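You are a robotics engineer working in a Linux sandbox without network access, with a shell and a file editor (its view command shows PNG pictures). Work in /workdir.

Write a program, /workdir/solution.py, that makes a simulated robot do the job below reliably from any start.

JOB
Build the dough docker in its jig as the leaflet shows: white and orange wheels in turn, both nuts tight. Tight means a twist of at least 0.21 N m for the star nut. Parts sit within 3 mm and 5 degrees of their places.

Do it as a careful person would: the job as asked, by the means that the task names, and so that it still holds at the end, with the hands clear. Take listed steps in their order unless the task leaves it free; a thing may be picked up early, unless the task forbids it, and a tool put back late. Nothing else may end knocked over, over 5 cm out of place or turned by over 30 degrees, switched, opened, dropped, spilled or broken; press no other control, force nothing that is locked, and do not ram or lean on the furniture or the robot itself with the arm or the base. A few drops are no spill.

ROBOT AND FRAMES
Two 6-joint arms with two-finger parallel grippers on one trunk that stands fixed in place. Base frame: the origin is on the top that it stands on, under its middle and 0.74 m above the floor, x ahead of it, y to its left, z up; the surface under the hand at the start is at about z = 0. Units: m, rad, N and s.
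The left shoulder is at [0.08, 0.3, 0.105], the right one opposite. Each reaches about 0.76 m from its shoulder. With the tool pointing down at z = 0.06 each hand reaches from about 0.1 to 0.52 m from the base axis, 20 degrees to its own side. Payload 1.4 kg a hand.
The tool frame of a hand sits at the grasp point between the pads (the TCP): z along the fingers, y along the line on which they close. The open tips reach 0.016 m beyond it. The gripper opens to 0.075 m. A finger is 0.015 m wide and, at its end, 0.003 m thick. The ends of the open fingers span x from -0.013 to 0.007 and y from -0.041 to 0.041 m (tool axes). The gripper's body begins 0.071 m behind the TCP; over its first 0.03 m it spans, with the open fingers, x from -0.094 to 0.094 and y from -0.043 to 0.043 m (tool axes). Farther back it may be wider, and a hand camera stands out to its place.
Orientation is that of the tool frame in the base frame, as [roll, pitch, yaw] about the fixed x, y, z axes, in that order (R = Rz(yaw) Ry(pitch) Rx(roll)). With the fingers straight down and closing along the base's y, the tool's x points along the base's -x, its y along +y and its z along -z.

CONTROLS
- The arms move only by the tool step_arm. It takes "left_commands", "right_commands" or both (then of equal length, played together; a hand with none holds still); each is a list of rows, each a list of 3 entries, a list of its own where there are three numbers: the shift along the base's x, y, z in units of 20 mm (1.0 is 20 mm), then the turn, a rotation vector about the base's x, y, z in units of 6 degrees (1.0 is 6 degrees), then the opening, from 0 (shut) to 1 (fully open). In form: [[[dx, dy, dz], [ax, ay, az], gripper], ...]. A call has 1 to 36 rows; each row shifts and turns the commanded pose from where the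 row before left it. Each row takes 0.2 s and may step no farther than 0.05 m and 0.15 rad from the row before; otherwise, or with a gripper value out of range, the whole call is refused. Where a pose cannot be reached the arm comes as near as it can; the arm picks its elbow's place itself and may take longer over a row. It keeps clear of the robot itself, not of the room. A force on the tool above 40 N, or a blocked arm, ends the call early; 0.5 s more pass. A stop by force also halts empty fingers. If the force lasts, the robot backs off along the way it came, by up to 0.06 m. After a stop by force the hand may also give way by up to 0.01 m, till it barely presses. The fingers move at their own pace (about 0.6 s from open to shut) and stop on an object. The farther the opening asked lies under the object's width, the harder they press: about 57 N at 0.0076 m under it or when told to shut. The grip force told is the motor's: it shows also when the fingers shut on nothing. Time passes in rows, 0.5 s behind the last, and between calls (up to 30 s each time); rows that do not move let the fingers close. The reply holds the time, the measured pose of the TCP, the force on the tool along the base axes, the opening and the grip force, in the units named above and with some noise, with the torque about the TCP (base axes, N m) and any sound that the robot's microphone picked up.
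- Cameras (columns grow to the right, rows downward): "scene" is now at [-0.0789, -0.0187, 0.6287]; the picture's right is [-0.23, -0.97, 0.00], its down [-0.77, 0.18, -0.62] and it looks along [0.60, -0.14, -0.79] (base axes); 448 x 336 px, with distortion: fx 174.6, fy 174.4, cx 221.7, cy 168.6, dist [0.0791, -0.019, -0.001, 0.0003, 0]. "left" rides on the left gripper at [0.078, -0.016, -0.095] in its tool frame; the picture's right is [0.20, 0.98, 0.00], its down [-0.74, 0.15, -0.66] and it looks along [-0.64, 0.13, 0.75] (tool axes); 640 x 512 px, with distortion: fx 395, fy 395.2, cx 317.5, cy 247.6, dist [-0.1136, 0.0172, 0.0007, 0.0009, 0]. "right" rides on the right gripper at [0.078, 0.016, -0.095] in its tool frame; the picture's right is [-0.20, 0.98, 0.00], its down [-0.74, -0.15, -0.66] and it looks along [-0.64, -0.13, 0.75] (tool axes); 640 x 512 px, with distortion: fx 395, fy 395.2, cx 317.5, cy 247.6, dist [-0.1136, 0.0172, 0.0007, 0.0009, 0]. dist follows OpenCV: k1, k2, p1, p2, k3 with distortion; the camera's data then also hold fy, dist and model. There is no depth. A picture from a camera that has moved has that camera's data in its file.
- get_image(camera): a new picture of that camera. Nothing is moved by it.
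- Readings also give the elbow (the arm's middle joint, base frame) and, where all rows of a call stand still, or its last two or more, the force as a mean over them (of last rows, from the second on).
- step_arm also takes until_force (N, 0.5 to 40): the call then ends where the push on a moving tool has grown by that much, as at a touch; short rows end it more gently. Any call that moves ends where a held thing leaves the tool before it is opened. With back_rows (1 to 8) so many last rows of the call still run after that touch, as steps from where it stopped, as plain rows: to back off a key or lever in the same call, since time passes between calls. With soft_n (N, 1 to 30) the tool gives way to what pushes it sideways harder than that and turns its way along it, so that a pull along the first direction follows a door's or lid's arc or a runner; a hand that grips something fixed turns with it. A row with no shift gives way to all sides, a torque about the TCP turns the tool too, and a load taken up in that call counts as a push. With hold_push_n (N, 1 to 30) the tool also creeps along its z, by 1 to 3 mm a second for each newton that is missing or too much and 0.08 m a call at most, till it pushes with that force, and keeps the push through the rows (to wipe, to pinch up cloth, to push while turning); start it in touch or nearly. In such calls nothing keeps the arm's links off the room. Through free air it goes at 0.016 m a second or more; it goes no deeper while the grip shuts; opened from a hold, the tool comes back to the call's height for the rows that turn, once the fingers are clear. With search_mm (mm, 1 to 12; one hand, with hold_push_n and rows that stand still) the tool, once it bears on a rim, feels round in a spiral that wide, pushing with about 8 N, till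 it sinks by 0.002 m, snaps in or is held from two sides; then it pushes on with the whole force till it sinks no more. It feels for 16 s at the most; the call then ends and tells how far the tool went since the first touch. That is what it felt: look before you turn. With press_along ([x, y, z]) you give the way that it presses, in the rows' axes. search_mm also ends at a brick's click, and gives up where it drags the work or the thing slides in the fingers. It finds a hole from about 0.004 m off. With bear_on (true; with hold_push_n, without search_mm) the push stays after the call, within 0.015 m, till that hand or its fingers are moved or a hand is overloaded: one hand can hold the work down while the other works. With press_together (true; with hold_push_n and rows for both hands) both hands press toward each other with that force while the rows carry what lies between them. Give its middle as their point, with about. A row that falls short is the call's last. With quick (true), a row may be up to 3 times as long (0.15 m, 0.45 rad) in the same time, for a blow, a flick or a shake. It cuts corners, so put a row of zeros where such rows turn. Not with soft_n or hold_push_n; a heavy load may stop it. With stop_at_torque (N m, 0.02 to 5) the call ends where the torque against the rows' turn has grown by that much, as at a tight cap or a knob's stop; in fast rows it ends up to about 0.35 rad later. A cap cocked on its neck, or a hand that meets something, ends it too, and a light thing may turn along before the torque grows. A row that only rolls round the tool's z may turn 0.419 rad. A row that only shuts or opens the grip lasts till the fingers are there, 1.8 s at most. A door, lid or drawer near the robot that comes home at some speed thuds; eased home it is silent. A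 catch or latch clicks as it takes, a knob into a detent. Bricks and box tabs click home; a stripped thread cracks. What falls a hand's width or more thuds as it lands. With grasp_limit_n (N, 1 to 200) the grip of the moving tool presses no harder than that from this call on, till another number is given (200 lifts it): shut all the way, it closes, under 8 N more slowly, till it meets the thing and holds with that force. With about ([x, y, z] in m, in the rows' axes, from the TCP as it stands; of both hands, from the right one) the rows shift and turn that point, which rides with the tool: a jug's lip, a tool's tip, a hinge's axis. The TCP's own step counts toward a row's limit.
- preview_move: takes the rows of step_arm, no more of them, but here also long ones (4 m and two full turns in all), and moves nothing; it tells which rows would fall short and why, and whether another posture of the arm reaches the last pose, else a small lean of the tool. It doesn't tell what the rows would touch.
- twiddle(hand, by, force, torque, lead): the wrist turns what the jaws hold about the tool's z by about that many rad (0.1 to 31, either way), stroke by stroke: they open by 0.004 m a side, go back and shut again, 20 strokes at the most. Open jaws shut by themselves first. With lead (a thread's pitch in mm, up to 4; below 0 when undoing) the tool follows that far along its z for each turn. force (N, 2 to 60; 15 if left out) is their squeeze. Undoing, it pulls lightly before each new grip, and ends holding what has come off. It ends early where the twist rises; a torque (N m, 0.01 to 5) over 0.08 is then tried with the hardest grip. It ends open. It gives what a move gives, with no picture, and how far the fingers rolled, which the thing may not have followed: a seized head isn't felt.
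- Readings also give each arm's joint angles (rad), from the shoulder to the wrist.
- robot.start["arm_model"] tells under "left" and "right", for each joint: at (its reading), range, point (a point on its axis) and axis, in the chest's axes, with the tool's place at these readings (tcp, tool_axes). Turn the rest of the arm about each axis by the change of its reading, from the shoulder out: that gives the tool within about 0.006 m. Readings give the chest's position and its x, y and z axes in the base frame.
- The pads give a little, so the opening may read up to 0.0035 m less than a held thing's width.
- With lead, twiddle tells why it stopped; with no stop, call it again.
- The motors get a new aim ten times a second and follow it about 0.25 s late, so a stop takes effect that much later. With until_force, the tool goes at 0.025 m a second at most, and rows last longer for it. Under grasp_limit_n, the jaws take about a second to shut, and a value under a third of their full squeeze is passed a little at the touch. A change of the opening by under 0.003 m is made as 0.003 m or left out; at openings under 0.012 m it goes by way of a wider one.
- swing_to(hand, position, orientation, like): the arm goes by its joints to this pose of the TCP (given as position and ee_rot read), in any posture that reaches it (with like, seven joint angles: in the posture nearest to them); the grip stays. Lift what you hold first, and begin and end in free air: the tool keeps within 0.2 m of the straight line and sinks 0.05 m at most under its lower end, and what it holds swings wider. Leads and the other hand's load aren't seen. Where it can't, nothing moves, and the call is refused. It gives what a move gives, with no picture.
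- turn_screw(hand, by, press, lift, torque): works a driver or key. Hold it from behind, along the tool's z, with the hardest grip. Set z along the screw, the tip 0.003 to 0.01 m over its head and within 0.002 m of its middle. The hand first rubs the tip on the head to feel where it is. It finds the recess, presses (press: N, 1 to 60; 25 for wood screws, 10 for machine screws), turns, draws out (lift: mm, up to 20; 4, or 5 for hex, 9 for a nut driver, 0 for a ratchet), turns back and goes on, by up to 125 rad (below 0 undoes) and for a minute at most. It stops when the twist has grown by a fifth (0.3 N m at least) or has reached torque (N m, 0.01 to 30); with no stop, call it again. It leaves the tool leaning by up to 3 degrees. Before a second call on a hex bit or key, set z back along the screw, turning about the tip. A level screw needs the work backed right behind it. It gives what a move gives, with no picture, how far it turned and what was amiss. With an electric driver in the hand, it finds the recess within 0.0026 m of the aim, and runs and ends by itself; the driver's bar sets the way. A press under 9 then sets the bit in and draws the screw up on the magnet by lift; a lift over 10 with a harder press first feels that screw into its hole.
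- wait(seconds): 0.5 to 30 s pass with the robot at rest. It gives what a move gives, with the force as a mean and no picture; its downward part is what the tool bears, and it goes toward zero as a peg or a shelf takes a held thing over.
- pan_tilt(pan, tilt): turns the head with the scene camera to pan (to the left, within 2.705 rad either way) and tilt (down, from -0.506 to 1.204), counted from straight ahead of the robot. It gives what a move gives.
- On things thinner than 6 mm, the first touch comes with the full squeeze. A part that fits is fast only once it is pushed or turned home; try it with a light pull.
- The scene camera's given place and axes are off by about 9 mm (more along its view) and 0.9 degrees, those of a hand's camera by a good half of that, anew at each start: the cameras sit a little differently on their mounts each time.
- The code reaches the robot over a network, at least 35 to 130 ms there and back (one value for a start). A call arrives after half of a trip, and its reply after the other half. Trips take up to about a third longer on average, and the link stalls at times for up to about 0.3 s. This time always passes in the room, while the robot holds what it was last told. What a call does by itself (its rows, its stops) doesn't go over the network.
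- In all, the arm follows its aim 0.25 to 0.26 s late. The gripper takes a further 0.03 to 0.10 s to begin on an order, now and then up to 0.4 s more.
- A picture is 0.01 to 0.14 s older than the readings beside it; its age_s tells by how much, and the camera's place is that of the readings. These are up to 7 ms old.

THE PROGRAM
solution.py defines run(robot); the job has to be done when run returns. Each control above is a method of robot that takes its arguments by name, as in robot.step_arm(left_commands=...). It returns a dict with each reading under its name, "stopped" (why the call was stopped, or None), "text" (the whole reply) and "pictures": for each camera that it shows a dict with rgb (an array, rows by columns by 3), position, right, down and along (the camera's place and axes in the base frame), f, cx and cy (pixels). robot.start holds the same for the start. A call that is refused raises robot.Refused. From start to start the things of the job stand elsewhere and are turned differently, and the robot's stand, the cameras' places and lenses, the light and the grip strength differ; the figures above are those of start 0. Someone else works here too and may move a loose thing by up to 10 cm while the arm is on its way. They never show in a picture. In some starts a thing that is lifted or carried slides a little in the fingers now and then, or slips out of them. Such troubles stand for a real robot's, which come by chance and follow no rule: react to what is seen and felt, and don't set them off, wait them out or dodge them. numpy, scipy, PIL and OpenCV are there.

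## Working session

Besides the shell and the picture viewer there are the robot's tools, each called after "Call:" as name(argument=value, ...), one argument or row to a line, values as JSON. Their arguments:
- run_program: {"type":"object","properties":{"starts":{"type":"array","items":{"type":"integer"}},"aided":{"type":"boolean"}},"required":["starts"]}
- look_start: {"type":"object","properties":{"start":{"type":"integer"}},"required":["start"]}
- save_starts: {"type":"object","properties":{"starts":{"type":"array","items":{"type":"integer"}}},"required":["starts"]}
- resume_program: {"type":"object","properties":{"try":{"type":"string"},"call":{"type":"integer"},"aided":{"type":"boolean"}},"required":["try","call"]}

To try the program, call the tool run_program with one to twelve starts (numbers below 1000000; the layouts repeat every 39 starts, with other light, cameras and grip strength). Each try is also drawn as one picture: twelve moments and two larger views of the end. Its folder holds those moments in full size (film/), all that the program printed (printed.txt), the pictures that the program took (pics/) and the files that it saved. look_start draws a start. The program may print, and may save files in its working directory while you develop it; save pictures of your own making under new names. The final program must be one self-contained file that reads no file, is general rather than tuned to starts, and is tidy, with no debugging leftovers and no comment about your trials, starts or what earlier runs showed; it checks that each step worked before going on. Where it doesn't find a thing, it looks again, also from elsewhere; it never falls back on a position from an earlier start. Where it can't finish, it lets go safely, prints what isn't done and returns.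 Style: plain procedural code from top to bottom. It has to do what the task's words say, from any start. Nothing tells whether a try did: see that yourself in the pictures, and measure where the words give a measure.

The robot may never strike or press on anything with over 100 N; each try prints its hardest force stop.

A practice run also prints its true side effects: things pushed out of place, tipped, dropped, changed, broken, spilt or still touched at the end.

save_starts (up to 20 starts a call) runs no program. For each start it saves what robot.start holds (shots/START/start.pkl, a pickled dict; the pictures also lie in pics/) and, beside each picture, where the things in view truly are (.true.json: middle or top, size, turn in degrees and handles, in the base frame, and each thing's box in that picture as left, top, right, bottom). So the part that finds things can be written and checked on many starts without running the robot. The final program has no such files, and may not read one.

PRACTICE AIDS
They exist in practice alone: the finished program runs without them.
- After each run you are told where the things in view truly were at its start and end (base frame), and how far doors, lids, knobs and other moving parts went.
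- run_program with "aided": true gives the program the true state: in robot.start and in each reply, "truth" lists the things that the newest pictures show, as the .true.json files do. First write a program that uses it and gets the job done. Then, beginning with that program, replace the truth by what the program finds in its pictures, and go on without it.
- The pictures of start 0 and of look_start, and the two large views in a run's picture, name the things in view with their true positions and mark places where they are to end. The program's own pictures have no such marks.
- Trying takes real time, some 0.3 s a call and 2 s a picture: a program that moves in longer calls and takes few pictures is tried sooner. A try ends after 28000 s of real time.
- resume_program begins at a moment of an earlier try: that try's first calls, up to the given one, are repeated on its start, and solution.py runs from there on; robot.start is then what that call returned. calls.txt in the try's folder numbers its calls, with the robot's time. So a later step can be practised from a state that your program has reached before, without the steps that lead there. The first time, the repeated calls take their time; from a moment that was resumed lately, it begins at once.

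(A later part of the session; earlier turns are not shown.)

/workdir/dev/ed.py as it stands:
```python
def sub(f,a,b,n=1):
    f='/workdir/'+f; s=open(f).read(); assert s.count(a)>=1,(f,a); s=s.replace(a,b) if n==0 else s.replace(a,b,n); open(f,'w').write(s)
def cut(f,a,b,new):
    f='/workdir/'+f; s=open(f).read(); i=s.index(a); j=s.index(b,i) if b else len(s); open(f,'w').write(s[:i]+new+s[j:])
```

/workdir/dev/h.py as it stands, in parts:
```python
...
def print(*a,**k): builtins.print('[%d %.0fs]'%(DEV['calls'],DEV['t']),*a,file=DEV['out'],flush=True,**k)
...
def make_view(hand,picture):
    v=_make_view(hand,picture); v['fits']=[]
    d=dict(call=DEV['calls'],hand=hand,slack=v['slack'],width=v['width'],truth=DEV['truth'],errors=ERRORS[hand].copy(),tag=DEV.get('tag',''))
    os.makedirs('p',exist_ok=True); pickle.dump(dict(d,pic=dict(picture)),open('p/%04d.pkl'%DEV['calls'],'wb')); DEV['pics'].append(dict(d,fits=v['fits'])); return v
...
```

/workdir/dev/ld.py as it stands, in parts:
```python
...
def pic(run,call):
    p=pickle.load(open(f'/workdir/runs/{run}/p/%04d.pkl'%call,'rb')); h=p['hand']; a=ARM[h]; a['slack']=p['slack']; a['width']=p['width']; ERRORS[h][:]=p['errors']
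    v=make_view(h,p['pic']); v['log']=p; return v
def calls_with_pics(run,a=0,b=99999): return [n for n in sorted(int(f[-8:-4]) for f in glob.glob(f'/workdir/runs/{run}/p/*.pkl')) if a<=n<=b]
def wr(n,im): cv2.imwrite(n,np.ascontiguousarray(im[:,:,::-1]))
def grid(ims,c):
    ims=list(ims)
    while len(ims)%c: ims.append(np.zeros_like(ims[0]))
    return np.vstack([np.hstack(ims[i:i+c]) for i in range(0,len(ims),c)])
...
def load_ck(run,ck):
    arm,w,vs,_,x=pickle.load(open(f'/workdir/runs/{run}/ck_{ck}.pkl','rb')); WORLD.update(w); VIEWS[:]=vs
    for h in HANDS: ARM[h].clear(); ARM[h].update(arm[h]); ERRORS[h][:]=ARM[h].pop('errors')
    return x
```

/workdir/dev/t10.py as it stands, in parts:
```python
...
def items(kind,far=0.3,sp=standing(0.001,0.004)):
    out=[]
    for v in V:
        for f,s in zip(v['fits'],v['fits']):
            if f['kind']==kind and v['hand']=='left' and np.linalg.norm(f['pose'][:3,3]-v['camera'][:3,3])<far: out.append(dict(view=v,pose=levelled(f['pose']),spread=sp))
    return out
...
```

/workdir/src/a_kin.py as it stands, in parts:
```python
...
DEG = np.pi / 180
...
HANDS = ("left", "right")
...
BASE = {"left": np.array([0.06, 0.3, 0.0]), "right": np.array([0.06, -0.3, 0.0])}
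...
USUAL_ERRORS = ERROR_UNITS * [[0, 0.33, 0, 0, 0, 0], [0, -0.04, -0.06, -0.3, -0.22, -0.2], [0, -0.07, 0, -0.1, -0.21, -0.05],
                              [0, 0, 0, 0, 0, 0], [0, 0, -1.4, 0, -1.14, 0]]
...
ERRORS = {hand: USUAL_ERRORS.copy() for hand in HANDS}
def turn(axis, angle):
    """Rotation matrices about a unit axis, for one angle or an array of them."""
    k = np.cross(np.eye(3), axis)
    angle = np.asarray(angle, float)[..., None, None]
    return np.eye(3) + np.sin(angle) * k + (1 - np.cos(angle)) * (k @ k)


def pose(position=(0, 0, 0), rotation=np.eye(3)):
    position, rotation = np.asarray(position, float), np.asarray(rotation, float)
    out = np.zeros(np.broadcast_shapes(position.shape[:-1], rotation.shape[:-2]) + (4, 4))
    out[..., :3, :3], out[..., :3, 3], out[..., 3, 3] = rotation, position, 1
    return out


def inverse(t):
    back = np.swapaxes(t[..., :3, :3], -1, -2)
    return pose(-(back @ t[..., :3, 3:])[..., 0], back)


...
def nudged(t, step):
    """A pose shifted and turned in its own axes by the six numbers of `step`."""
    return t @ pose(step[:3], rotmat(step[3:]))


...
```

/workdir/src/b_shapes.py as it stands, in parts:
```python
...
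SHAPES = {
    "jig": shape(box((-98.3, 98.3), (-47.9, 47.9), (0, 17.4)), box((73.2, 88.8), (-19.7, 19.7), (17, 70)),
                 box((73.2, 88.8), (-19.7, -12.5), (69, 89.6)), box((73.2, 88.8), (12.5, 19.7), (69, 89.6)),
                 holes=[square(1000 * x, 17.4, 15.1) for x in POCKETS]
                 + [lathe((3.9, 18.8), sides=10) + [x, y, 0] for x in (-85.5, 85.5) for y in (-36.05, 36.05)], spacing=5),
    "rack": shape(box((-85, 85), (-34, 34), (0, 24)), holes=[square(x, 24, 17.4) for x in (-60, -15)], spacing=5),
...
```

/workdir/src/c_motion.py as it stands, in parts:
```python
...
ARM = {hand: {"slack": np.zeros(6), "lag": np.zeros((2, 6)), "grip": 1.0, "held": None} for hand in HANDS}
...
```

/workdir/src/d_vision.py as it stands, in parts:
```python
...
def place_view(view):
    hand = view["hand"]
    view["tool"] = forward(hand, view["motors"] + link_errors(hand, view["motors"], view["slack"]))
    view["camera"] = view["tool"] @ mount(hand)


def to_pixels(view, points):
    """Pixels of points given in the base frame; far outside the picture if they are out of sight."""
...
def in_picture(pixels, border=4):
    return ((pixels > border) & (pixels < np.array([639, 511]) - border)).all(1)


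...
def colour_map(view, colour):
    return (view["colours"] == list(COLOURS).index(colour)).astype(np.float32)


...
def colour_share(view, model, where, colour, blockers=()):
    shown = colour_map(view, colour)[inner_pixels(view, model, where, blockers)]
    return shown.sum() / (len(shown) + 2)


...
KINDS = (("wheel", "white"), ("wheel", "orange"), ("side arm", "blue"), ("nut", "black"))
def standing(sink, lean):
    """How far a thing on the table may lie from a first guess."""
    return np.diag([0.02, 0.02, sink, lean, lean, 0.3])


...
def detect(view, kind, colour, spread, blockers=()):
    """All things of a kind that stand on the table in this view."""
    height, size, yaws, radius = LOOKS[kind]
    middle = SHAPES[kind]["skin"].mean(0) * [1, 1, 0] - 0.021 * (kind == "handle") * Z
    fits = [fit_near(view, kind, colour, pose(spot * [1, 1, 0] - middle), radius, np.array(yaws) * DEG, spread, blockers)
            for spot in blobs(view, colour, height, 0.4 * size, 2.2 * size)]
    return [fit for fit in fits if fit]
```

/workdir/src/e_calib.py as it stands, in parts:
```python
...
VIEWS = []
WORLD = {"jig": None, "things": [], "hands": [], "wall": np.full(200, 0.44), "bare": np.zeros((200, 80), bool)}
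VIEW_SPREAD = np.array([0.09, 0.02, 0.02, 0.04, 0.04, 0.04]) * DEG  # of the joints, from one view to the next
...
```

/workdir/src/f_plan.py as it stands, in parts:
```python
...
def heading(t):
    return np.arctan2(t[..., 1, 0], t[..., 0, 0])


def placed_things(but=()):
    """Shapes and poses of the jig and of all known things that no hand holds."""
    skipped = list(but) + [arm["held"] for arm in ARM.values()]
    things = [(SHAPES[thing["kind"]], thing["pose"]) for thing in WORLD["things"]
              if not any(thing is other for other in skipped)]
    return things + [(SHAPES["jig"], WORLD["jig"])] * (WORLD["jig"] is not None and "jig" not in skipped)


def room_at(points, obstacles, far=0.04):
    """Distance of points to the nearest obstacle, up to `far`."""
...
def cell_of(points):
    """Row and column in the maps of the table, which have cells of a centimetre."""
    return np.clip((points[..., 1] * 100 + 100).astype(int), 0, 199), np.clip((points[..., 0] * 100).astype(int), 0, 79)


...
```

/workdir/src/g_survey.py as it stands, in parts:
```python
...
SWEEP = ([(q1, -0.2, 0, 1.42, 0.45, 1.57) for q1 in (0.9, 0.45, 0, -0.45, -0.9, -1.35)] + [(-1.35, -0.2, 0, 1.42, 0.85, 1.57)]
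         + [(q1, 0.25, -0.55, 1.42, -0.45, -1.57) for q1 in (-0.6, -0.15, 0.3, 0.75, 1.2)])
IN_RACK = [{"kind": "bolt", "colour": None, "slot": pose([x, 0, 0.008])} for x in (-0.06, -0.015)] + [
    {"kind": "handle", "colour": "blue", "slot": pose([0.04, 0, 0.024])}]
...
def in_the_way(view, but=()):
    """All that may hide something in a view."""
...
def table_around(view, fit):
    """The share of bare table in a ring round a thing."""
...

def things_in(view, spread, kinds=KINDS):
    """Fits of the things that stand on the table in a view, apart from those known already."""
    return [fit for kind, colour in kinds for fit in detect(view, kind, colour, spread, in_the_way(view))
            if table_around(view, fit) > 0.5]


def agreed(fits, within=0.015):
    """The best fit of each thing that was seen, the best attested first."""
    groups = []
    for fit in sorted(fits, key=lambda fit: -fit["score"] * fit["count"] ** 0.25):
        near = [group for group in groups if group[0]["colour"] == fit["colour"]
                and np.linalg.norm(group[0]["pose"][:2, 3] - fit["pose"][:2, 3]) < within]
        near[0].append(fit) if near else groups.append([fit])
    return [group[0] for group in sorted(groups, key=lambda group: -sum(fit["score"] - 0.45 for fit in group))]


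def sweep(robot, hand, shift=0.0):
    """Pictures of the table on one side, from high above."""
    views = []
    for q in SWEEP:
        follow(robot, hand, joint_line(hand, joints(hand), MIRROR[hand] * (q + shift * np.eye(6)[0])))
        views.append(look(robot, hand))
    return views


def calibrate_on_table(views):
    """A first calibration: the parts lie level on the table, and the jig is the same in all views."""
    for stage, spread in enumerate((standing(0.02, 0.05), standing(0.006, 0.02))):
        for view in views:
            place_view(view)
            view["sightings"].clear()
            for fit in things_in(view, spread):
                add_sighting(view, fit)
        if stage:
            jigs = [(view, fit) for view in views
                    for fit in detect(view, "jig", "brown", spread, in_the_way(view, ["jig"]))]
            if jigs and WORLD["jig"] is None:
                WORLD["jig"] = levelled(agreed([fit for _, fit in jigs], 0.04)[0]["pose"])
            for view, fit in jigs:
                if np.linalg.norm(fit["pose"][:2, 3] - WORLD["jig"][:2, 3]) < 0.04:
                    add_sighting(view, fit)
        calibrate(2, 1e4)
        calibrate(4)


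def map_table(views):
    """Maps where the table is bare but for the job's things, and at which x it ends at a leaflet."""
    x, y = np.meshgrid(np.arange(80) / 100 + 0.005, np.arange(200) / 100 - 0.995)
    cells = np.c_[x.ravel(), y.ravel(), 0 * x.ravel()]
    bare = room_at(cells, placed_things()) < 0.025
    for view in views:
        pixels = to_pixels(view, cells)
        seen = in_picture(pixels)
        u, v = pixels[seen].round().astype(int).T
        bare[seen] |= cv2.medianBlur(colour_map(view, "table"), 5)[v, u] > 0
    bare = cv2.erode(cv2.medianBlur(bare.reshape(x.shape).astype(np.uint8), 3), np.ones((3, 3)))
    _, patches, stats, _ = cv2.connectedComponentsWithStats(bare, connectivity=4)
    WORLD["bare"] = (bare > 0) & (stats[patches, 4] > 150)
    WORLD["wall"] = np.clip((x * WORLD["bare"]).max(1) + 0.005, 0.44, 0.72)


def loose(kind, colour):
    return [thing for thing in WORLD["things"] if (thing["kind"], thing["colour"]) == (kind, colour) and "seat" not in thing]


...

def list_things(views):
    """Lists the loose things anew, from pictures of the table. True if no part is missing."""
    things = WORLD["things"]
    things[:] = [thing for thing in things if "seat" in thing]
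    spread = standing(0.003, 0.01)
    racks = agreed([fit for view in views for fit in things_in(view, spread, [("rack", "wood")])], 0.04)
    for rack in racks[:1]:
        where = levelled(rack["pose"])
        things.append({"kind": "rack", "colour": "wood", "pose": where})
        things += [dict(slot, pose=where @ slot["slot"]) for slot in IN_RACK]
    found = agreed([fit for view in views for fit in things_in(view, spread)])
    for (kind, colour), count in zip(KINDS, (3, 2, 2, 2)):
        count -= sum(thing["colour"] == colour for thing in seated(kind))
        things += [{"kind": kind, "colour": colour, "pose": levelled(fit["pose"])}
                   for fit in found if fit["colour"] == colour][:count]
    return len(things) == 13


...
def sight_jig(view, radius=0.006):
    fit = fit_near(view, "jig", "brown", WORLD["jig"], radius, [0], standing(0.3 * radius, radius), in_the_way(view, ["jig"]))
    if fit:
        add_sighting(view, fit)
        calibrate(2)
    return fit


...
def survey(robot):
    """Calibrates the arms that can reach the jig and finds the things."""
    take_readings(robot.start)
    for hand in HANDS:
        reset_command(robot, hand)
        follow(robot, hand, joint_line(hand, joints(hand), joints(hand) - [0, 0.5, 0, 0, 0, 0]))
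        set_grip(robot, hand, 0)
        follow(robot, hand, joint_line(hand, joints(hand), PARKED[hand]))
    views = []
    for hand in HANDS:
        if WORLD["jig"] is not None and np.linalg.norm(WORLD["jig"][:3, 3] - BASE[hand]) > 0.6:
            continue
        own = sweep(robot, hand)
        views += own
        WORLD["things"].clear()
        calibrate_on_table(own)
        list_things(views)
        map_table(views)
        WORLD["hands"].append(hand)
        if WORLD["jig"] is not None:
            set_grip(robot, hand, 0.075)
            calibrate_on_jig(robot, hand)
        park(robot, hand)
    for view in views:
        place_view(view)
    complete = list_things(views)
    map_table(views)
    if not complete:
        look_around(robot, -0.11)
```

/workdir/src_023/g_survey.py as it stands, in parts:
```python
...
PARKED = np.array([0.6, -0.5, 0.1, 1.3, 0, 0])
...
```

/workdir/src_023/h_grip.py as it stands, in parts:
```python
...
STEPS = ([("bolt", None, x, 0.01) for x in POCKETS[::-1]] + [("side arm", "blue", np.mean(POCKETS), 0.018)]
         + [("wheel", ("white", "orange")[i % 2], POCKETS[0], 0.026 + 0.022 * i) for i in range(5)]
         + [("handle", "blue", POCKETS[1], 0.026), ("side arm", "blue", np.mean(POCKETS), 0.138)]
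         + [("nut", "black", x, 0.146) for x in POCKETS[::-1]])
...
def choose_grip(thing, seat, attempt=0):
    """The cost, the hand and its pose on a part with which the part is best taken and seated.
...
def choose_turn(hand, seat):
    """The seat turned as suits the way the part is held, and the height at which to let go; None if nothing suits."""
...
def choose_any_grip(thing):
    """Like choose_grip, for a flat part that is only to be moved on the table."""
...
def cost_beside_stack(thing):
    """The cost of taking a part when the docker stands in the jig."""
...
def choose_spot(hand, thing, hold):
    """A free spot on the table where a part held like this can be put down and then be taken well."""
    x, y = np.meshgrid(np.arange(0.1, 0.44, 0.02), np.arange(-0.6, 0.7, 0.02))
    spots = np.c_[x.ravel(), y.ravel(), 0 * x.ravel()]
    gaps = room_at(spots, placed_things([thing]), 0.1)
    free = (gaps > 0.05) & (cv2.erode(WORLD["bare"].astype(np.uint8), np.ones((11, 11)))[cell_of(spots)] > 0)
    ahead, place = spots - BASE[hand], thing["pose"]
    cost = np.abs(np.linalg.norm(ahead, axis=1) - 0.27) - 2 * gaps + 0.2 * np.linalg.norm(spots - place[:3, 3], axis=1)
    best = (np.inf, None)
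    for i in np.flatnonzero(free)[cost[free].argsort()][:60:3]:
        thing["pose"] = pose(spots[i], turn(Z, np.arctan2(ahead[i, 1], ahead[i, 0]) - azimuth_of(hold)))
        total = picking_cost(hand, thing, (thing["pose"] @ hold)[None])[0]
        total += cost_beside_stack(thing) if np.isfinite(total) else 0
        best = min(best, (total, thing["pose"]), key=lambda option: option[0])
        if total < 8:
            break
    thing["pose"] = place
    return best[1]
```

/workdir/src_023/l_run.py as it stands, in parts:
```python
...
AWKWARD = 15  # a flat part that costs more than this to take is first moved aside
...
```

```bash
cd /workdir && cat > dev/t54.py <<'EOF'
exec(open('/workdir/dev/ld.py').read())
cv2.setNumThreads(1)
def raw(run,c):
    p=pickle.load(open(f'/workdir/runs/{run}/p/%04d.pkl'%c,'rb')); h=p['hand']; a=ARM[h]; a['slack']=p['slack']; a['width']=p['width']; v=make_view(h,p['pic']); v['log']=p; return v
for run in sys.argv[1:]:
    t0=time.time(); ck=min(int(f.split('_')[-1][:-4]) for f in glob.glob(f'runs/{run}/ck_*.pkl')); VIEWS.clear(); WORLD.update(jig=None,things=[],hands=[]); T={}; allv=[]
    for h in HANDS: ERRORS[h][:]=USUAL_ERRORS; ARM[h].pop('table',None); ARM[h]['held']=None
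    V=[raw(run,c) for c in calls_with_pics(run,0,ck)]
    for h in HANDS:
        own=[v for v in V if v['hand']==h and v['width']<.005][:len(SWEEP)]
        if not own: continue
        for v in own:
            for t in v['log']['truth']: T[t['name'],tuple(t['centre'])]=t
        allv+=own; WORLD['things'].clear(); calibrate_on_table(own); WORLD['hands'].append(h); list_things(allv)
        for i,v in enumerate([v for v in V if v['hand']==h and v['width']>.07]): place_view(v); sight_jig(v,.025 if i<3 else .012)
    for v in allv: place_view(v)
    WORLD['things'].clear(); fits=[dict(f,d=np.linalg.norm(f['pose'][:3,3]-v['camera'][:3,3]),share=colour_share(v,SHAPES[f['kind']],f['pose'],f['colour']),ring=table_around(v,f)) for v in allv for f in things_in(v,standing(.003,.01))]
    TL=list(T.values()); G={}
    for f in fits:
        t=min(TL,key=lambda t:np.linalg.norm(t['centre'][:2]-f['pose'][:2,3])); G.setdefault((t['name'],tuple(t['centre'][:2]),f['colour']),[]).append(f)
    print(run,'%.0fs'%(time.time()-t0),'foot',[(ERRORS[h][4,:3]*1000).round(1).tolist() for h in WORLD['hands']],'surprise',np.percentile([s['surprise'] for v in VIEWS for s in v['sightings'] if s['of jig']],[50,90,100]).round())
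    for (n,c,col),fs in G.items():
        true=n in('side arm','pin wheel','star nut') and np.linalg.norm(fs[0]['pose'][:2,3]-c)<.03 and fs[0]['kind'] in n
        if not true or len(fs)<2 or max(f['score'] for f in fs)<.72: print('   ','ok ' if true else 'FALSE',n,c,col,[(round(float(f['score']),2),round(float(f['d']),2),round(float(f['share']),2),round(float(f['ring']),2)) for f in fs])
    for t in TL:
        if t['name'] in('side arm','pin wheel','star nut') and not any(k[:2]==(t['name'],tuple(t['centre'][:2])) for k in G): print('    MISSED',t['name'],t['centre'])
EOF
(python3 dev/t54.py 023_start{39,40,41,42,43,44} > /tmp/a.log 2>&1 &  python3 dev/t54.py 023_start{45,46,47,48,49,50} > /tmp/b.log 2>&1; wait); cat /tmp/a.log /tmp/b.log
```

```text
023_start39 38s foot [[-9.8, 1.9, -0.4], [9.9, -1.5, -3.2]] surprise [ 2.  6. 25.]
023_start40 40s foot [[-1.0, -0.6, -1.5], [-1.2, 0.2, -1.6]] surprise [ 3.  6. 10.]
    FALSE pin wheel (0.164, 0.191) black [(0.7, 0.42, 0.6, 0.89)]
    FALSE thumb nut (0.38, -0.52) black [(0.55, 1.01, 0.62, 0.97), (0.93, 0.57, 0.96, 0.97), (0.99, 0.53, 0.88, 0.94), (0.85, 0.48, 0.91, 0.97)]
    FALSE long bolt (0.265, -0.205) black [(0.72, 0.44, 0.77, 0.95)]
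023_start41 17s foot [[-1.6, -0.2, -3.1]] surprise [4. 6. 8.]
    ok  pin wheel (0.125, 0.384) white [(0.86, 0.42, 0.93, 0.96)]
    ok  pin wheel (0.199, 0.726) orange [(0.74, 0.44, 0.98, 0.98)]
    FALSE ring burr (0.318, -0.46) black [(0.97, 0.68, 0.96, 0.65), (0.99, 0.73, 0.95, 0.97)]
023_start42 35s foot [[3.9, -0.1, -1.4], [0.4, 0.4, -0.2]] surprise [ 3.  9. 11.]
    ok  pin wheel (0.382, 0.361) orange [(0.65, 0.41, 0.98, 0.98), (0.65, 0.4, 0.98, 0.98), (0.6, 0.48, 0.98, 0.94), (0.65, 0.42, 0.97, 0.98), (0.65, 0.42, 0.97, 0.98), (0.65, 0.71, 0.98, 0.97), (0.67, 0.64, 0.98, 0.97), (0.64, 0.69, 0.98, 0.97)]
    ok  pin wheel (0.202, -0.003) orange [(0.68, 0.41, 0.98, 0.98), (0.68, 0.42, 0.97, 0.98), (0.61, 0.42, 0.97, 0.98), (0.66, 0.43, 0.97, 0.98)]
    FALSE thumb nut (0.38, -0.52) black [(0.51, 0.96, 0.68, 0.97), (0.54, 1.01, 0.64, 0.97), (0.95, 0.57, 0.96, 0.97), (0.86, 0.51, 0.85, 0.95)]
023_start43 16s foot [[3.0, -0.2, -2.5]] surprise [2. 5. 5.]
    ok  pin wheel (0.273, 0.561) orange [(0.61, 0.42, 0.72, 0.95), (0.58, 0.4, 0.97, 0.98), (0.59, 0.45, 0.98, 0.98), (0.6, 0.41, 0.96, 0.98)]
    ok  pin wheel (0.398, 0.499) orange [(0.63, 0.4, 0.98, 0.98), (0.57, 0.41, 0.97, 0.98), (0.6, 0.42, 0.98, 0.98)]
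    FALSE ring burr (0.318, -0.56) black [(0.62, 0.69, 0.85, 0.97), (0.66, 0.74, 0.7, 0.97)]
023_start44 14s foot [[-1.2, -0.1, -1.9]] surprise [  2.  12. 163.]
    ok  pin wheel (0.187, 0.655) orange [(0.72, 0.4, 0.98, 0.98)]
    FALSE ring burr (0.318, -0.56) black [(0.56, 0.7, 0.67, 0.97), (0.64, 0.74, 0.54, 0.97)]
023_start45 18s foot [[2.6, 0.2, -1.1]] surprise [3. 6. 9.]
023_start46 16s foot [[-2.6, 0.3, 0.3]] surprise [  5.  11. 169.]
    ok  pin wheel (0.165, 0.4) orange [(0.7, 0.42, 0.98, 0.96), (0.67, 0.4, 0.97, 0.96)]
    ok  pin wheel (0.285, 0.478) orange [(0.69, 0.44, 0.98, 0.98), (0.68, 0.4, 0.98, 0.98), (0.68, 0.38, 0.97, 0.97), (0.65, 0.43, 0.98, 0.98), (0.68, 0.43, 0.98, 0.97)]
    FALSE ring burr (0.318, -0.56) black [(0.62, 0.69, 0.68, 0.97)]
    FALSE spindle (0.415, -0.622) black [(0.59, 1.08, 0.79, 0.52)]
023_start47 17s foot [[2.9, 0.2, -0.9]] surprise [3. 6. 7.]
    ok  pin wheel (0.116, 0.578) orange [(0.71, 0.39, 0.97, 0.98), (0.71, 0.4, 0.96, 0.95), (0.69, 0.47, 0.98, 0.98)]
    FALSE side arm (0.188, 0.303) black [(0.67, 0.42, 0.71, 0.89)]
023_start48 16s foot [[0.7, -0.3, -1.7]] surprise [ 6. 10. 14.]
    ok  pin wheel (0.325, 0.446) orange [(0.66, 0.47, 0.98, 0.93), (0.67, 0.42, 0.98, 0.98), (0.66, 0.39, 0.97, 0.98), (0.64, 0.48, 0.98, 0.97), (0.65, 0.43, 0.97, 0.98), (0.66, 0.45, 0.98, 0.98)]
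    ok  pin wheel (0.184, 0.315) orange [(0.7, 0.44, 0.96, 0.95), (0.61, 0.42, 0.97, 0.96), (0.68, 0.54, 0.98, 0.97), (0.66, 0.51, 0.92, 0.96), (0.66, 0.5, 0.95, 0.95)]
023_start49 34s foot [[5.7, -0.3, -0.8], [-0.4, 0.5, 0.6]] surprise [  3.  13. 121.]
    ok  pin wheel (0.42, 0.048) orange [(0.69, 0.45, 0.98, 0.97), (0.69, 0.5, 0.98, 0.98), (0.67, 0.46, 0.59, 0.95), (0.7, 0.43, 0.97, 0.98), (0.66, 0.49, 0.98, 0.97), (0.67, 0.47, 0.93, 0.95), (0.67, 0.52, 0.98, 0.97), (0.69, 0.46, 0.49, 0.97), (0.7, 0.45, 0.97, 0.96)]
    ok  pin wheel (0.227, -0.054) orange [(0.7, 0.44, 0.72, 0.97), (0.65, 0.42, 0.97, 0.98), (0.67, 0.43, 0.98, 0.98), (0.66, 0.4, 0.97, 0.98), (0.65, 0.45, 0.97, 0.98), (0.66, 0.43, 0.97, 0.98)]
    FALSE thumb nut (0.38, -0.62) black [(0.53, 1.1, 0.56, 0.94)]
023_start50 39s foot [[1.7, 2.0, -2.2], [-3.0, -1.7, -2.0]] surprise [3. 5. 8.]
    FALSE thumb nut (0.38, -0.52) black [(0.53, 1.0, 0.59, 0.97), (0.93, 0.56, 0.96, 0.97), (0.99, 0.53, 0.85, 0.94), (0.97, 0.57, 0.96, 0.97), (0.88, 0.49, 0.87, 0.95)]
    FALSE side arm (0.175, -0.073) black [(0.72, 0.42, 0.82, 0.89)]
    FALSE burr housing (0.27, -0.4) black [(0.67, 0.54, 0.71, 0.95)]
```

```bash
cd /workdir && python3 - <<'EOF'
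exec(open('dev/ed.py').read())
sub('dev/t54.py',"ring=table_around(v,f))","ring=size_error(v,f))")
sub('dev/t54.py',"def raw(","""def size_error(v,f):
    cov=np.linalg.inv(f['information']+np.diag([1,1,1,1e4,1e4,1])); return nudged(f['pose'],cov@f['pull'])[2,3]/v['camera'][2,3]
def raw(""")
sub('dev/t54.py',"        if not true or len(fs)<2 or max(f['score'] for f in fs)<.72:","        if true: R.setdefault(col,[]).extend((f['ring'],f['d'],f['score']) for f in fs)\n        if not true:")
sub('dev/t54.py',"for run in sys.argv[1:]:","R={}\nfor run in sys.argv[1:]:")
open('dev/t54.py','a').write("for c,r in R.items(): r=np.array(r); print(c,len(r),'size near',np.percentile(r[r[:,1]<.6,0],[0,2,50,98,100]),'far',np.percentile(r[r[:,1]>.6,0],[0,2,50,98,100]),'score',np.percentile(r[r[:,1]<.6,2],[0,5,50]))\n")
EOF
(python3 dev/t54.py 023_start{40,41,42,43} > /tmp/a.log 2>&1 &  python3 dev/t54.py 023_start{46,47,49,50} > /tmp/b.log 2>&1; wait); cat /tmp/a.log /tmp/b.log | grep -v foot
```

```text
    FALSE pin wheel (0.164, 0.191) black [(0.7, 0.42, 0.6, 0.03)]
    FALSE thumb nut (0.38, -0.52) black [(0.55, 1.01, 0.62, 0.03), (0.93, 0.57, 0.96, -0.01), (0.99, 0.53, 0.88, 0.01), (0.85, 0.48, 0.91, 0.0)]
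    FALSE long bolt (0.265, -0.205) black [(0.72, 0.44, 0.77, -0.25)]
    FALSE ring burr (0.318, -0.46) black [(0.97, 0.68, 0.96, -0.01), (0.99, 0.73, 0.95, -0.01)]
    FALSE thumb nut (0.38, -0.52) black [(0.51, 0.96, 0.68, 0.03), (0.54, 1.01, 0.64, 0.03), (0.95, 0.57, 0.96, -0.02), (0.86, 0.51, 0.85, -0.0)]
    FALSE ring burr (0.318, -0.56) black [(0.62, 0.69, 0.85, 0.03), (0.66, 0.74, 0.7, 0.03)]
white 63 size near [-0.01 -0.01  0.    0.01  0.01] far [0.   0.   0.   0.01 0.01] score [0.67 0.73 0.83]
orange 43 size near [-0.01 -0.01 -0.    0.01  0.01] far [-0.01 -0.01 -0.01 -0.   -0.  ] score [0.57 0.59 0.71]
Traceback (most recent call last):
  File "/workdir/dev/t54.py", line 31, in <module>
    for c,r in R.items(): r=np.array(r); print(c,len(r),'size near',np.percentile(r[r[:,1]<.6,0],[0,2,50,98,100]),'far',np.percentile(r[r[:,1]>.6,0],[0,2,50,98,100]),'score',np.percentile(r[r[:,1]<.6,2],[0,5,50]))
                                                                                                                        ~~~~~~~~~~~~~^^^^^^^^^^^^^^^^^^^^^^^^^^^^^^^^
IndexError: index -1 is out of bounds for axis 0 with size 0
    FALSE ring burr (0.318, -0.56) black [(0.62, 0.69, 0.68, 0.02)]
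    FALSE spindle (0.415, -0.622) black [(0.59, 1.08, 0.79, -0.06)]
    FALSE side arm (0.188, 0.303) black [(0.67, 0.42, 0.71, 0.07)]
    FALSE thumb nut (0.38, -0.62) black [(0.53, 1.1, 0.56, 0.03)]
    FALSE thumb nut (0.38, -0.52) black [(0.53, 1.0, 0.59, 0.03), (0.93, 0.56, 0.96, -0.01), (0.99, 0.53, 0.85, -0.02), (0.97, 0.57, 0.96, -0.0), (0.88, 0.49, 0.87, 0.01)]
    FALSE side arm (0.175, -0.073) black [(0.72, 0.42, 0.82, 0.08)]
    FALSE burr housing (0.27, -0.4) black [(0.67, 0.54, 0.71, -0.02)]
Traceback (most recent call last):
  File "/workdir/dev/t54.py", line 31, in <module>
    for c,r in R.items(): r=np.array(r); print(c,len(r),'size near',np.percentile(r[r[:,1]<.6,0],[0,2,50,98,100]),'far',np.percentile(r[r[:,1]>.6,0],[0,2,50,98,100]),'score',np.percentile(r[r[:,1]<.6,2],[0,5,50]))
                                                                                                                        ~~~~~~~~~~~~~^^^^^^^^^^^^^^^^^^^^^^^^^^^^^^^^
IndexError: index -1 is out of bounds for axis 0 with size 0
```

```bash
cd /workdir && cat > dev/t55.py <<'EOF'
exec(open('/workdir/dev/ld.py').read())
out=[]
for run,name in (('023_start40','thumb nut'),('023_start40','star nut'),('023_start41','ring burr')):
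    L=[]
    for c in calls_with_pics(run,0,130):
        p=pickle.load(open(f'runs/{run}/p/%04d.pkl'%c,'rb'))
        for t in p['truth'] or []:
            if t['name']==name and 'box' in t and min(t['box'])>15 and t['box'][2]<620 and t['box'][3]<490: L.append((t['box'][2]-t['box'][0],c,t,p['pic']['rgb']))
    L.sort(key=lambda l:-l[0]); print(name,L[0][2],[l[0] for l in L[:5]])
    for l in L[:4]:
        b=l[2]['box']; out.append(cv2.resize(cv2.getRectSubPix(l[3],(70,70),((b[0]+b[2])/2,(b[1]+b[3])/2)),(210,210),interpolation=cv2.INTER_CUBIC))
wr('dev/m.png',grid(out,4))
EOF
python3 dev/t55.py
```

```text
Traceback (most recent call last):
  File "/workdir/dev/t55.py", line 9, in <module>
    L.sort(key=lambda l:-l[0]); print(name,L[0][2],[l[0] for l in L[:5]])
                                           ~^^^
IndexError: list index out of range
```

View /workdir/dev/m.png

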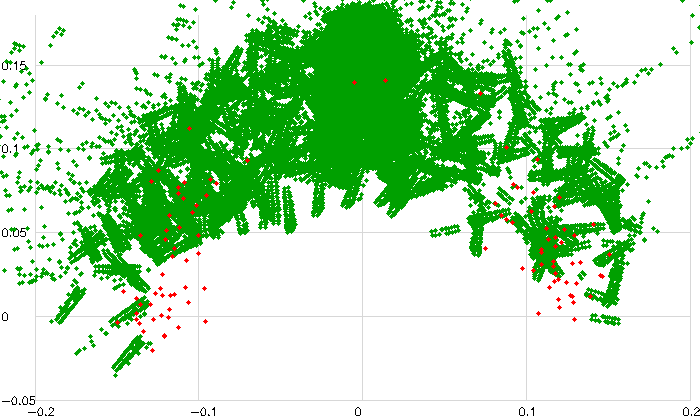

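```bash
cd /workdir && cat > dev/t55.py <<'EOF'
exec(open('/workdir/dev/ld.py').read())
out=[]
for run,name in (('023_start40','thumb nut'),('023_start40','star nut'),('023_start41','ring burr')):
    L=[]; ck=min(int(f.split('_')[-1][:-4]) for f in glob.glob(f'runs/{run}/ck_*.pkl')); load_ck(run,ck); E={h:ERRORS[h].copy() for h in HANDS}
    for c in calls_with_pics(run,0,ck):
        v=pic(run,c); ERRORS[v['hand']][:]=E[v['hand']]*[[1],[1],[0],[1],[1]]; place_view(v)
        for t in v['log']['truth'] or []:
            u=to_pixels(v,np.array([t['centre']]))
            if t['name']==name and in_picture(u,25)[0]: L.append((np.linalg.norm(v['camera'][:3,3]-t['centre']),u[0],t,v['rgb']))
    L.sort(key=lambda l:l[0]); print(name,L[0][2],[round(l[0],2) for l in L[:4]])
    for l in (L*4)[:4]: out.append(cv2.resize(cv2.getRectSubPix(l[3],(70,70),tuple(l[1])),(210,210),interpolation=cv2.INTER_CUBIC))
wr('dev/m.png',grid(out,4))
EOF
python3 dev/t55.py
```

```text
thumb nut {'name': 'thumb nut', 'centre': [0.38, -0.52, 0.007], 'size': [0.026, 0.026, 0.014], 'yaw': -90.0, 'tilt': 0, 'foot_top_z': [0.0, 0.014]} [np.float64(0.41), np.float64(0.41), np.float64(0.42), np.float64(0.43)]
star nut {'name': 'star nut', 'centre': [0.454, -0.084, 0.008], 'size': [0.032, 0.032, 0.016], 'yaw': 141.0, 'tilt': 0, 'foot_top_z': [0.0, 0.016]} [np.float64(0.25), np.float64(0.25), np.float64(0.27), np.float64(0.28)]
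ring burr {'name': 'ring burr', 'centre': [0.318, -0.46, 0.012], 'size': [0.051, 0.051, 0.024], 'yaw': -90.0, 'tilt': 0, 'foot_top_z': [0.0, 0.024]} [np.float64(0.7), np.float64(0.74), np.float64(0.78)]
```

View /workdir/dev/m.png

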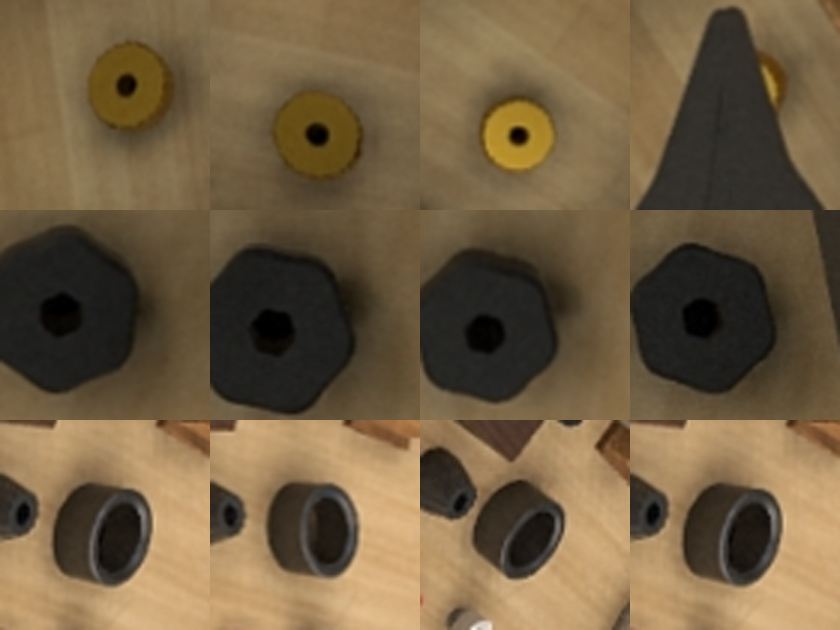

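```bash
cd /workdir && python3 - <<'EOF'
exec(open('dev/ed.py').read())
sub('src/g_survey.py','''for q1 in (-0.6, -0.15, 0.3, 0.75, 1.2)])''','''for q1 in (-0.6, -0.15, 0.3, 0.75, 1.2)]
         + [(q1, -0.5, 0.15, 1.41, 0, -1.85) for q1 in (1.05, 0.35, -0.35, -1.05)])''')
sub('src/e_calib.py','''WORLD = {"jig": None, "things": [], "hands": [], "wall": np.full(200, 0.44), "bare": np.zeros((200, 80), bool)}''',
'''WORLD = {"jig": None, "things": [], "hands": [], "places": [], "wall": np.full(200, 0.44), "bare": np.zeros((200, 80), bool)}''')
cut('src/g_survey.py','def things_in','def sweep','''def things_in(view, spread, kinds=KINDS):
    """Fits of the things that stand on the table in a view, apart from those known already and those far from the jig."""
    return [fit for kind, colour in kinds for fit in detect(view, kind, colour, spread, in_the_way(view))
            if table_around(view, fit) > 0.5
            and (WORLD["jig"] is None or np.linalg.norm(fit["pose"][:3, 3] - WORLD["jig"][:3, 3]) < 0.6)]


def agreed(fits, within=0.035):
    """The best fit of each thing that was seen, the best attested first."""
    groups = []
    for fit in sorted(fits, key=lambda fit: -fit["score"] * fit["count"] ** 0.25):
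        near = [group for group in groups if np.linalg.norm(group[0]["pose"][:2, 3] - fit["pose"][:2, 3]) < within]
        near[0].append(fit) if near else groups.append([fit])
    return [group[0] for group in sorted(groups, key=lambda group: -sum(fit["score"] - 0.45 for fit in group))]


''')
sub('src/g_survey.py','agreed([fit for _, fit in jigs], 0.04)','agreed([fit for _, fit in jigs])')
sub('src/g_survey.py','''[("rack", "wood")])], 0.04)''','''[("rack", "wood")])])''')
cut('src/g_survey.py','def map_table','def loose','''def area_between(places, grow):
    """A map of the table that marks the area between some places, grown by so many centimetres."""
    area = np.zeros((200, 80), np.uint8)
    cv2.fillConvexPoly(area, cv2.convexHull(np.transpose(cell_of(np.array(places))[::-1]).astype(np.int32)), 1)
    return cv2.distanceTransform(1 - area, cv2.DIST_L2, 3) <= grow


def map_table(views):
    """Maps where the table is bare but for the job's things, and at which x it ends at a leaflet.

    Colour cannot tell wooden things or the floor from the table, so only the area between the job's things is trusted.
    """
    x, y = np.meshgrid(np.arange(80) / 100 + 0.005, np.arange(200) / 100 - 0.995)
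    cells = np.c_[x.ravel(), y.ravel(), 0 * x.ravel()]
    bare = room_at(cells, placed_things()) < 0.025
    for view in views:
        pixels = to_pixels(view, cells)
        seen = in_picture(pixels)
        u, v = pixels[seen].round().astype(int).T
        bare[seen] |= cv2.medianBlur(colour_map(view, "table"), 5)[v, u] > 0
    bare = cv2.erode(cv2.medianBlur(bare.reshape(x.shape).astype(np.uint8), 3), np.ones((3, 3)))
    _, patches, stats, _ = cv2.connectedComponentsWithStats(bare, connectivity=4)
    bare = (bare > 0) & (stats[patches, 4] > 150)
    WORLD["wall"] = np.clip((x * bare).max(1) + 0.005, 0.44, 0.72)
    WORLD["places"] = WORLD["places"] + [where[:3, 3] for _, where in placed_things()]
    WORLD["bare"] = bare & area_between(WORLD["places"] + [BASE[hand] for hand in WORLD["hands"]], 5)


''')
sub('src/g_survey.py','''        list_things(views)
        map_table(views)
        WORLD["hands"].append(hand)
''','''        WORLD["hands"].append(hand)
        list_things(views)
        map_table(views)
''')
sub('src/g_survey.py','''    complete = list_things(views)
    map_table(views)
''','''    complete = list_things(views)
    WORLD["places"].clear()
    map_table(views)
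''')
sub('src/h_grip.py','''    free = (gaps > 0.05) & (cv2.erode(WORLD["bare"].astype(np.uint8), np.ones((11, 11)))[cell_of(spots)] > 0)
''','''    safe = cv2.erode(WORLD["bare"].astype(np.uint8), np.ones((9, 9))) * area_between(WORLD["places"], 0)
    free = (gaps > 0.05) & (safe[cell_of(spots)] > 0)
''')
EOF
cat > dev/t56.py <<'EOF'
exec(open('/workdir/dev/ld.py').read())
L=pickle.load(open('dev/layouts.pkl','rb')); RACK0=list(IN_RACK)
def setup(s):
    l=L[s]; WORLD['jig']=l['jig'].copy(); y=l['jig'][1,3]; y=min((-.07,.03,.33,.43),key=lambda v:abs(v-y)); WORLD['jig'][:2,3]=.3735,y; T=WORLD['things']; T.clear(); WORLD['wall'][:]=0.7
    WORLD['wall'][int((y+1-.2)*100):int((y+1+.2)*100)]=max(l['leaf']['centre'][0]-.09,max([t['centre'][0]+.03 for t in l['things'] if t['name'] in('side arm','pin wheel','star nut') and abs(t['centre'][1]-y)<.22])) if l['leaf'] else .545
    WORLD['hands']=[h for h in HANDS if np.linalg.norm(WORLD['jig'][:3,3]-BASE[h])<.6]
    for h in HANDS: ARM[h]['motors']=PARKED[h]; ARM[h]['width']=.04; ARM[h]['held']=None
    B=sorted([t for t in l['things'] if t['name']=='long bolt'],key=lambda t:t['centre'][0]); R=pose([*B[0]['centre'][:2],0],turn(Z,(B[0]['yaw']+90)*DEG))@pose([.06,0,0])
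    T.append(dict(kind='rack',colour='wood',pose=R)); T+=[dict(x,pose=R@x['slot']) for x in RACK0]
    for t in l['things']:
        k={'side arm':'side arm','pin wheel':'wheel','star nut':'nut'}.get(t['name'])
        if k: T.append(dict(kind=k,colour=None,pose=pose([*t['centre'][:2],0],turn(Z,t['yaw']*DEG))))
    WORLD['places']=[w[:3,3] for _,w in placed_things()]; WORLD['bare']=area_between(WORLD['places']+[BASE[h] for h in WORLD['hands']],5)
tilt=lambda H:np.arcsin(H[2,0])/-DEG
def aside(t):
    c2,h2,hold2=choose_any_grip(t); p=t['pose'][:2,3].copy()
    if not np.isfinite(c2): return '[%s NOGRIP %.2f %.2f]'%(t['kind'][0],*p)
    sp=choose_spot(h2,t,hold2)
    if sp is not None: t['pose']=sp
    return '[%s%s%.0f/%.0f%s]'%(t['kind'][0],h2[0].upper(),tilt(hold2),c2,'' if sp is not None else 'NOSPOT')
if __name__=='__main__':
  for s in map(int,sys.argv[1:]):
    setup(s); out=[]; t0=time.time()
    for t in WORLD['things'][4:]:
        if cost_beside_stack(t)>AWKWARD: out.append(aside(t))
    for kind,col,x,z in STEPS:
        seat=WORLD['jig']@pose([x,0,z]); c=[t for t in WORLD['things'] if t['kind']==kind and 'seat' not in t]
        if not c: WORLD['things'].append(dict(kind=kind,pose=seat,seat=seat)); out.append('-'); continue
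        cost,h,hold,t=min([(*choose_grip(t,seat),t) for t in c[:2]],key=lambda o:o[0]); pre=''
        if cost>2*AWKWARD and 'slot' not in t: pre=aside(t); cost,h,hold=choose_grip(t,seat)
        if np.isfinite(cost):
            t['in hand']=inverse(hold); ARM[h]['held']=t; r=choose_turn(h,seat); ARM[h]['held']=None
            out.append(pre+'%s%s%.0f/%.0f'%(kind[0],h[0].upper(),tilt(hold),cost)+('d%.0f'%(r[1]*1000) if r[1] else ''))
        else: out.append(pre+'%s!!!(%.2f %.2f %.0f)'%(kind[0],*t['pose'][:2,3],heading(t['pose'])/DEG))
        t['pose']=seat; t['seat']=seat
    print(s,'%.2f'%WORLD['jig'][1,3],' '.join(out),'%.0fs'%(time.time()-t0),flush=True)
EOF
export OMP_NUM_THREADS=1; (python3 dev/t56.py $(seq 0 2 38) > /tmp/a.log 2>&1 & python3 dev/t56.py $(seq 1 2 38) > /tmp/b.log 2>&1; wait); sort -n /tmp/a.log /tmp/b.log
```

```text
0 -0.07 bR16/1 bR16/1 sR24/5d75 wR28/3d54 wR28/1d35 wR28/1d15 wL28/1 wL28/1d5 hR35/2 sR24/1d10 nR22/1 nR34/2 11s
1 0.03 bR16/1 bR16/1 sL30/5d70 wL28/3d54 wL28/1d35 wL28/1d15 wR28/1 - hL50/2 sL30/1d10 nR28/1 nR22/1 13s
2 0.43 [wL-24/17] bL16/1 bL16/1 sL24/5d75 wL28/3d54 wL28/1d35 wL28/1d15 wL22/1d9 wL34/1d5 hL35/1 sL18/1d5 nL22/1 nL22/1 10s
3 0.03 bR16/1 bR16/1 sR30/8d70 wL28/3d54 wL28/1d35 wL28/1d15 wL22/1d9 wL28/1d5 hR50/2 sR30/11d10 nL22/1 nL22/1 14s
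4 0.33 [sL20/3] bL16/1 bL16/1 sL24/5d75 wL22/3d54 wL28/2d35 wL22/1d15 wL22/2 - hL30/1 sL24/0d10 nL22/1 nL22/1 9s
5 0.33 [sL42/6] [nL10/0] bL16/1 bL16/1 sL24/5d75 wL22/3d54 wL22/1d35 wL22/1d15 wL22/0 wL22/1d5 hL30/1 - nL22/1 nL22/1 9s
6 0.33 bL16/1 bL16/1 sL24/5d75 wL22/3d54 wL22/1d35 wL22/1d15 wL22/1 wL22/1d5 hL30/1 sL18/2d10 nL22/1 nL22/1 10s
7 0.33 bL16/1 bL20/2 sL24/5d75 wL22/3d54 wL22/1d35 wL22/1d15 wL22/1 wL28/1d5 hL30/1 sL24/0d10 nL22/1 nL22/1 10s
8 0.33 [sL-16/2] bL16/1 bL16/1 sL24/5d75 wL22/3d54 wL22/1d35 wL22/1d15 wL22/1 wL22/1d5 hL30/1 sL18/1d5 nL22/1 nL22/1 11s
9 0.33 bL16/1 bL16/1 sL24/5d75 wL22/3d54 wL28/1d35 wL22/1d15 wL22/1 wL22/2d5 hL30/1 sL18/1d5 nL22/1 nL22/1 10s
10 -0.07 bR16/1 bR16/1 sR24/5d75 wR28/3d54 wR28/1d35 wR28/1d15 wR22/1d9 wL28/1d5 hR35/1 sR24/1d10 nR22/1 nR22/1 11s
11 0.03 bR16/1 bR16/1 sL30/5d70 wL28/3d54 wL28/1d35 wL28/1d15 wL22/1d9 wL22/1d5 hL50/2 sR30/1d10 nL22/1 nR22/1 13s
12 0.33 [sL20/1] bL16/1 bL16/1 sL24/5d75 wL22/3d54 wL22/1d35 wL22/1d15 wL22/1 wL22/1d5 hL30/1 sL12/3d5 nL22/1 nL22/1 11s
13 0.43 bL16/1 bL20/1 sL24/5d75 wL28/3d54 wL28/1d35 wL22/1d15 wL22/1d9 wL22/1d5 hL35/1 sL24/1d10 nL22/1 nL22/1 10s
14 0.33 bL16/1 bL16/1 sL24/5d75 wL22/3d54 wL22/1d35 wL22/1d15 wL22/1 wL22/1d5 hL30/1 sL24/0d10 nL22/1 nL22/1 9s
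15 0.33 bL16/1 bL20/2 sL24/5d75 wL22/3d54 wL22/1d35 wL22/1d15 wL22/1 wL22/1d5 hL30/1 sL30/1d10 nL22/1 nL34/2 9s
16 0.03 [w NOGRIP 0.41 0.05] bR20/1 bR16/1 sL30/5d70 wL28/3d54 wL28/1d35 wL28/1d15 [w NOGRIP 0.41 0.05]w!!!(0.41 0.05 -169) - hR50/2 sR30/1d10 nR28/1 nR28/1 11s
17 0.33 bL16/1 bL16/1 sL24/5d75 wL22/3d54 wL22/1d35 wL22/1d15 wL22/1 wL22/1d5 hL30/1 sL18/2d10 nL22/1 nL28/2 9s
18 0.03 bR20/1 bR16/1 sR24/18d75 wL28/3d54 wL28/1d35 wL28/1d15 wL22/1d9 wR34/10d5 hR50/2 - nL22/1 - 10s
19 0.03 bR20/1 bR16/1 sL24/6d84 wL28/3d54 wL28/1d35 wL28/1d15 wR28/1 - hR50/2 sR24/15d10 nL22/1 nL34/2 12s
20 0.33 bL16/1 bL16/1 sL24/5d75 wL22/3d54 wL22/1d35 wL22/1d15 wL22/1 wL22/1d5 hL30/1 sL24/0d10 nL22/1 nL22/1 9s
21 0.03 [n NOGRIP 0.49 0.01] bR16/1 bR16/1 sL24/5d75 wL28/3d54 wL28/1d35 wL28/1d15 wL22/1d9 wL22/1d5 hR45/3 sL30/1d10 nR28/2 [n NOGRIP 0.49 0.01]n!!!(0.49 0.01 -104) 10s
22 0.03 bR16/1 bR16/1 sR30/7d84 wL28/3d54 wL28/1d35 wL28/1d15 - - hR45/3 sR24/15d10 nL22/1 nR34/2 9s
23 0.33 bL16/1 bL16/1 sL24/5d75 wL22/3d54 wL22/1d35 wL22/1d15 wL22/1 - hL30/1 sL18/1d5 nL22/1 nL22/2 8s
24 0.03 [s NOGRIP 0.47 -0.12] bR16/1 bR16/1 sR30/7d84 wL28/3d54 wL28/1d35 wL28/1d15 wL22/1d9 wL28/1d5 hR50/2 sR36/2d10 nL22/1 nL22/1 13s
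25 0.43 bL16/1 bL20/2 sL24/5d75 wL28/3d54 wL22/1d35 wL28/1d15 - - hL35/1 sL18/1d5 nL22/1 nL22/1 8s
26 0.03 bR16/1 bR16/1 sL30/5d70 wL28/3d54 wL28/1d35 wL28/1d15 wL22/1d9 wR28/1d5 hL45/2 sL24/1d10 nL22/1 nR22/1 13s
27 0.03 bR16/1 bR16/1 sL24/5d75 wL28/3d54 wL28/1d35 wL28/1d15 wL22/1d9 wL28/1d5 hR45/3 sL24/1d10 nL22/1 - 11s
28 0.43 [sL35/4] bL16/1 bL16/1 sL24/5d75 wL28/3d54 wL22/1d35 wL28/1d15 wL22/1d9 wL28/1d5 hL35/1 sL24/1d10 nL22/1 nL22/1 10s
29 0.33 [sL-16/3] [n NOGRIP 0.50 0.28] bL16/1 bL16/1 sL24/5d75 wL22/3d54 wL22/1d35 wL22/1d15 wL22/0 wL22/1d5 hL30/1 sL18/1d5 nL22/1 [n NOGRIP 0.50 0.28]n!!!(0.50 0.28 -169) 10s
30 0.03 bR20/1 bR16/1 sL24/5d75 wL28/3d54 wL28/1d35 wL28/1d15 wL22/1d9 wL22/1d5 hR50/2 sR30/2d10 nL22/1 nR22/1 11s
31 0.03 bR20/1 bR16/1 sR36/5d65 wL28/3d54 wL28/1d35 wL28/1d15 wL22/1d9 - hR50/2 sR30/3d10 nL22/1 nL22/1 11s
32 0.33 bL20/1 bL20/1 sL24/5d75 wL22/3d54 wL22/1d35 wL22/1d15 wL22/1 wL22/1d5 hL30/1 sL18/1d5 nL22/1 nL34/3 9s
33 0.43 bL16/1 bL16/1 sL24/5d75 wL28/3d54 wL28/1d35 wL28/1d15 wL22/1d9 wL22/1d5 hL35/1 sL18/1d5 nL22/1 nL22/1 10s
34 0.03 [sL10/0] bR16/1 bR16/1 sL24/5d75 wL28/3d54 wL28/1d35 wL28/1d15 wL22/1d9 wR28/1d5 hR45/3 sL24/1d10 nL22/1 nR28/1 14s
35 0.33 [sL-16/2NOSPOT] [nL0/1] bL16/1 bL16/1 sL36/6d65 wL22/3d54 wL22/1d35 wL22/1d15 wL22/1 wL28/1d5 hL30/1 [sL0/4]sL24/0d10 nL22/1 nL22/1 10s
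36 0.33 bL16/1 bL16/1 sL24/5d75 wL22/3d54 wL22/1d35 wL22/1d15 - - hL30/1 sL24/0d10 nL22/1 nL22/1 7s
37 0.43 [nL-24/7] bL16/1 bL16/1 sL24/5d75 wL28/3d54 wL28/1d35 wL28/1d15 wL22/1d9 wL22/1d5 hL30/1 sL18/1d5 nL22/1 nL28/2 10s
38 0.43 [n NOGRIP 0.13 0.35] bL16/1 bL16/1 sL24/5d75 wL28/3d54 wL28/1d35 wL28/1d15 wL22/1d9 wL28/1d5 hL35/1 sL18/1d5 nL22/1 [n NOGRIP 0.13 0.35]n!!!(0.13 0.35 15) 9s
```

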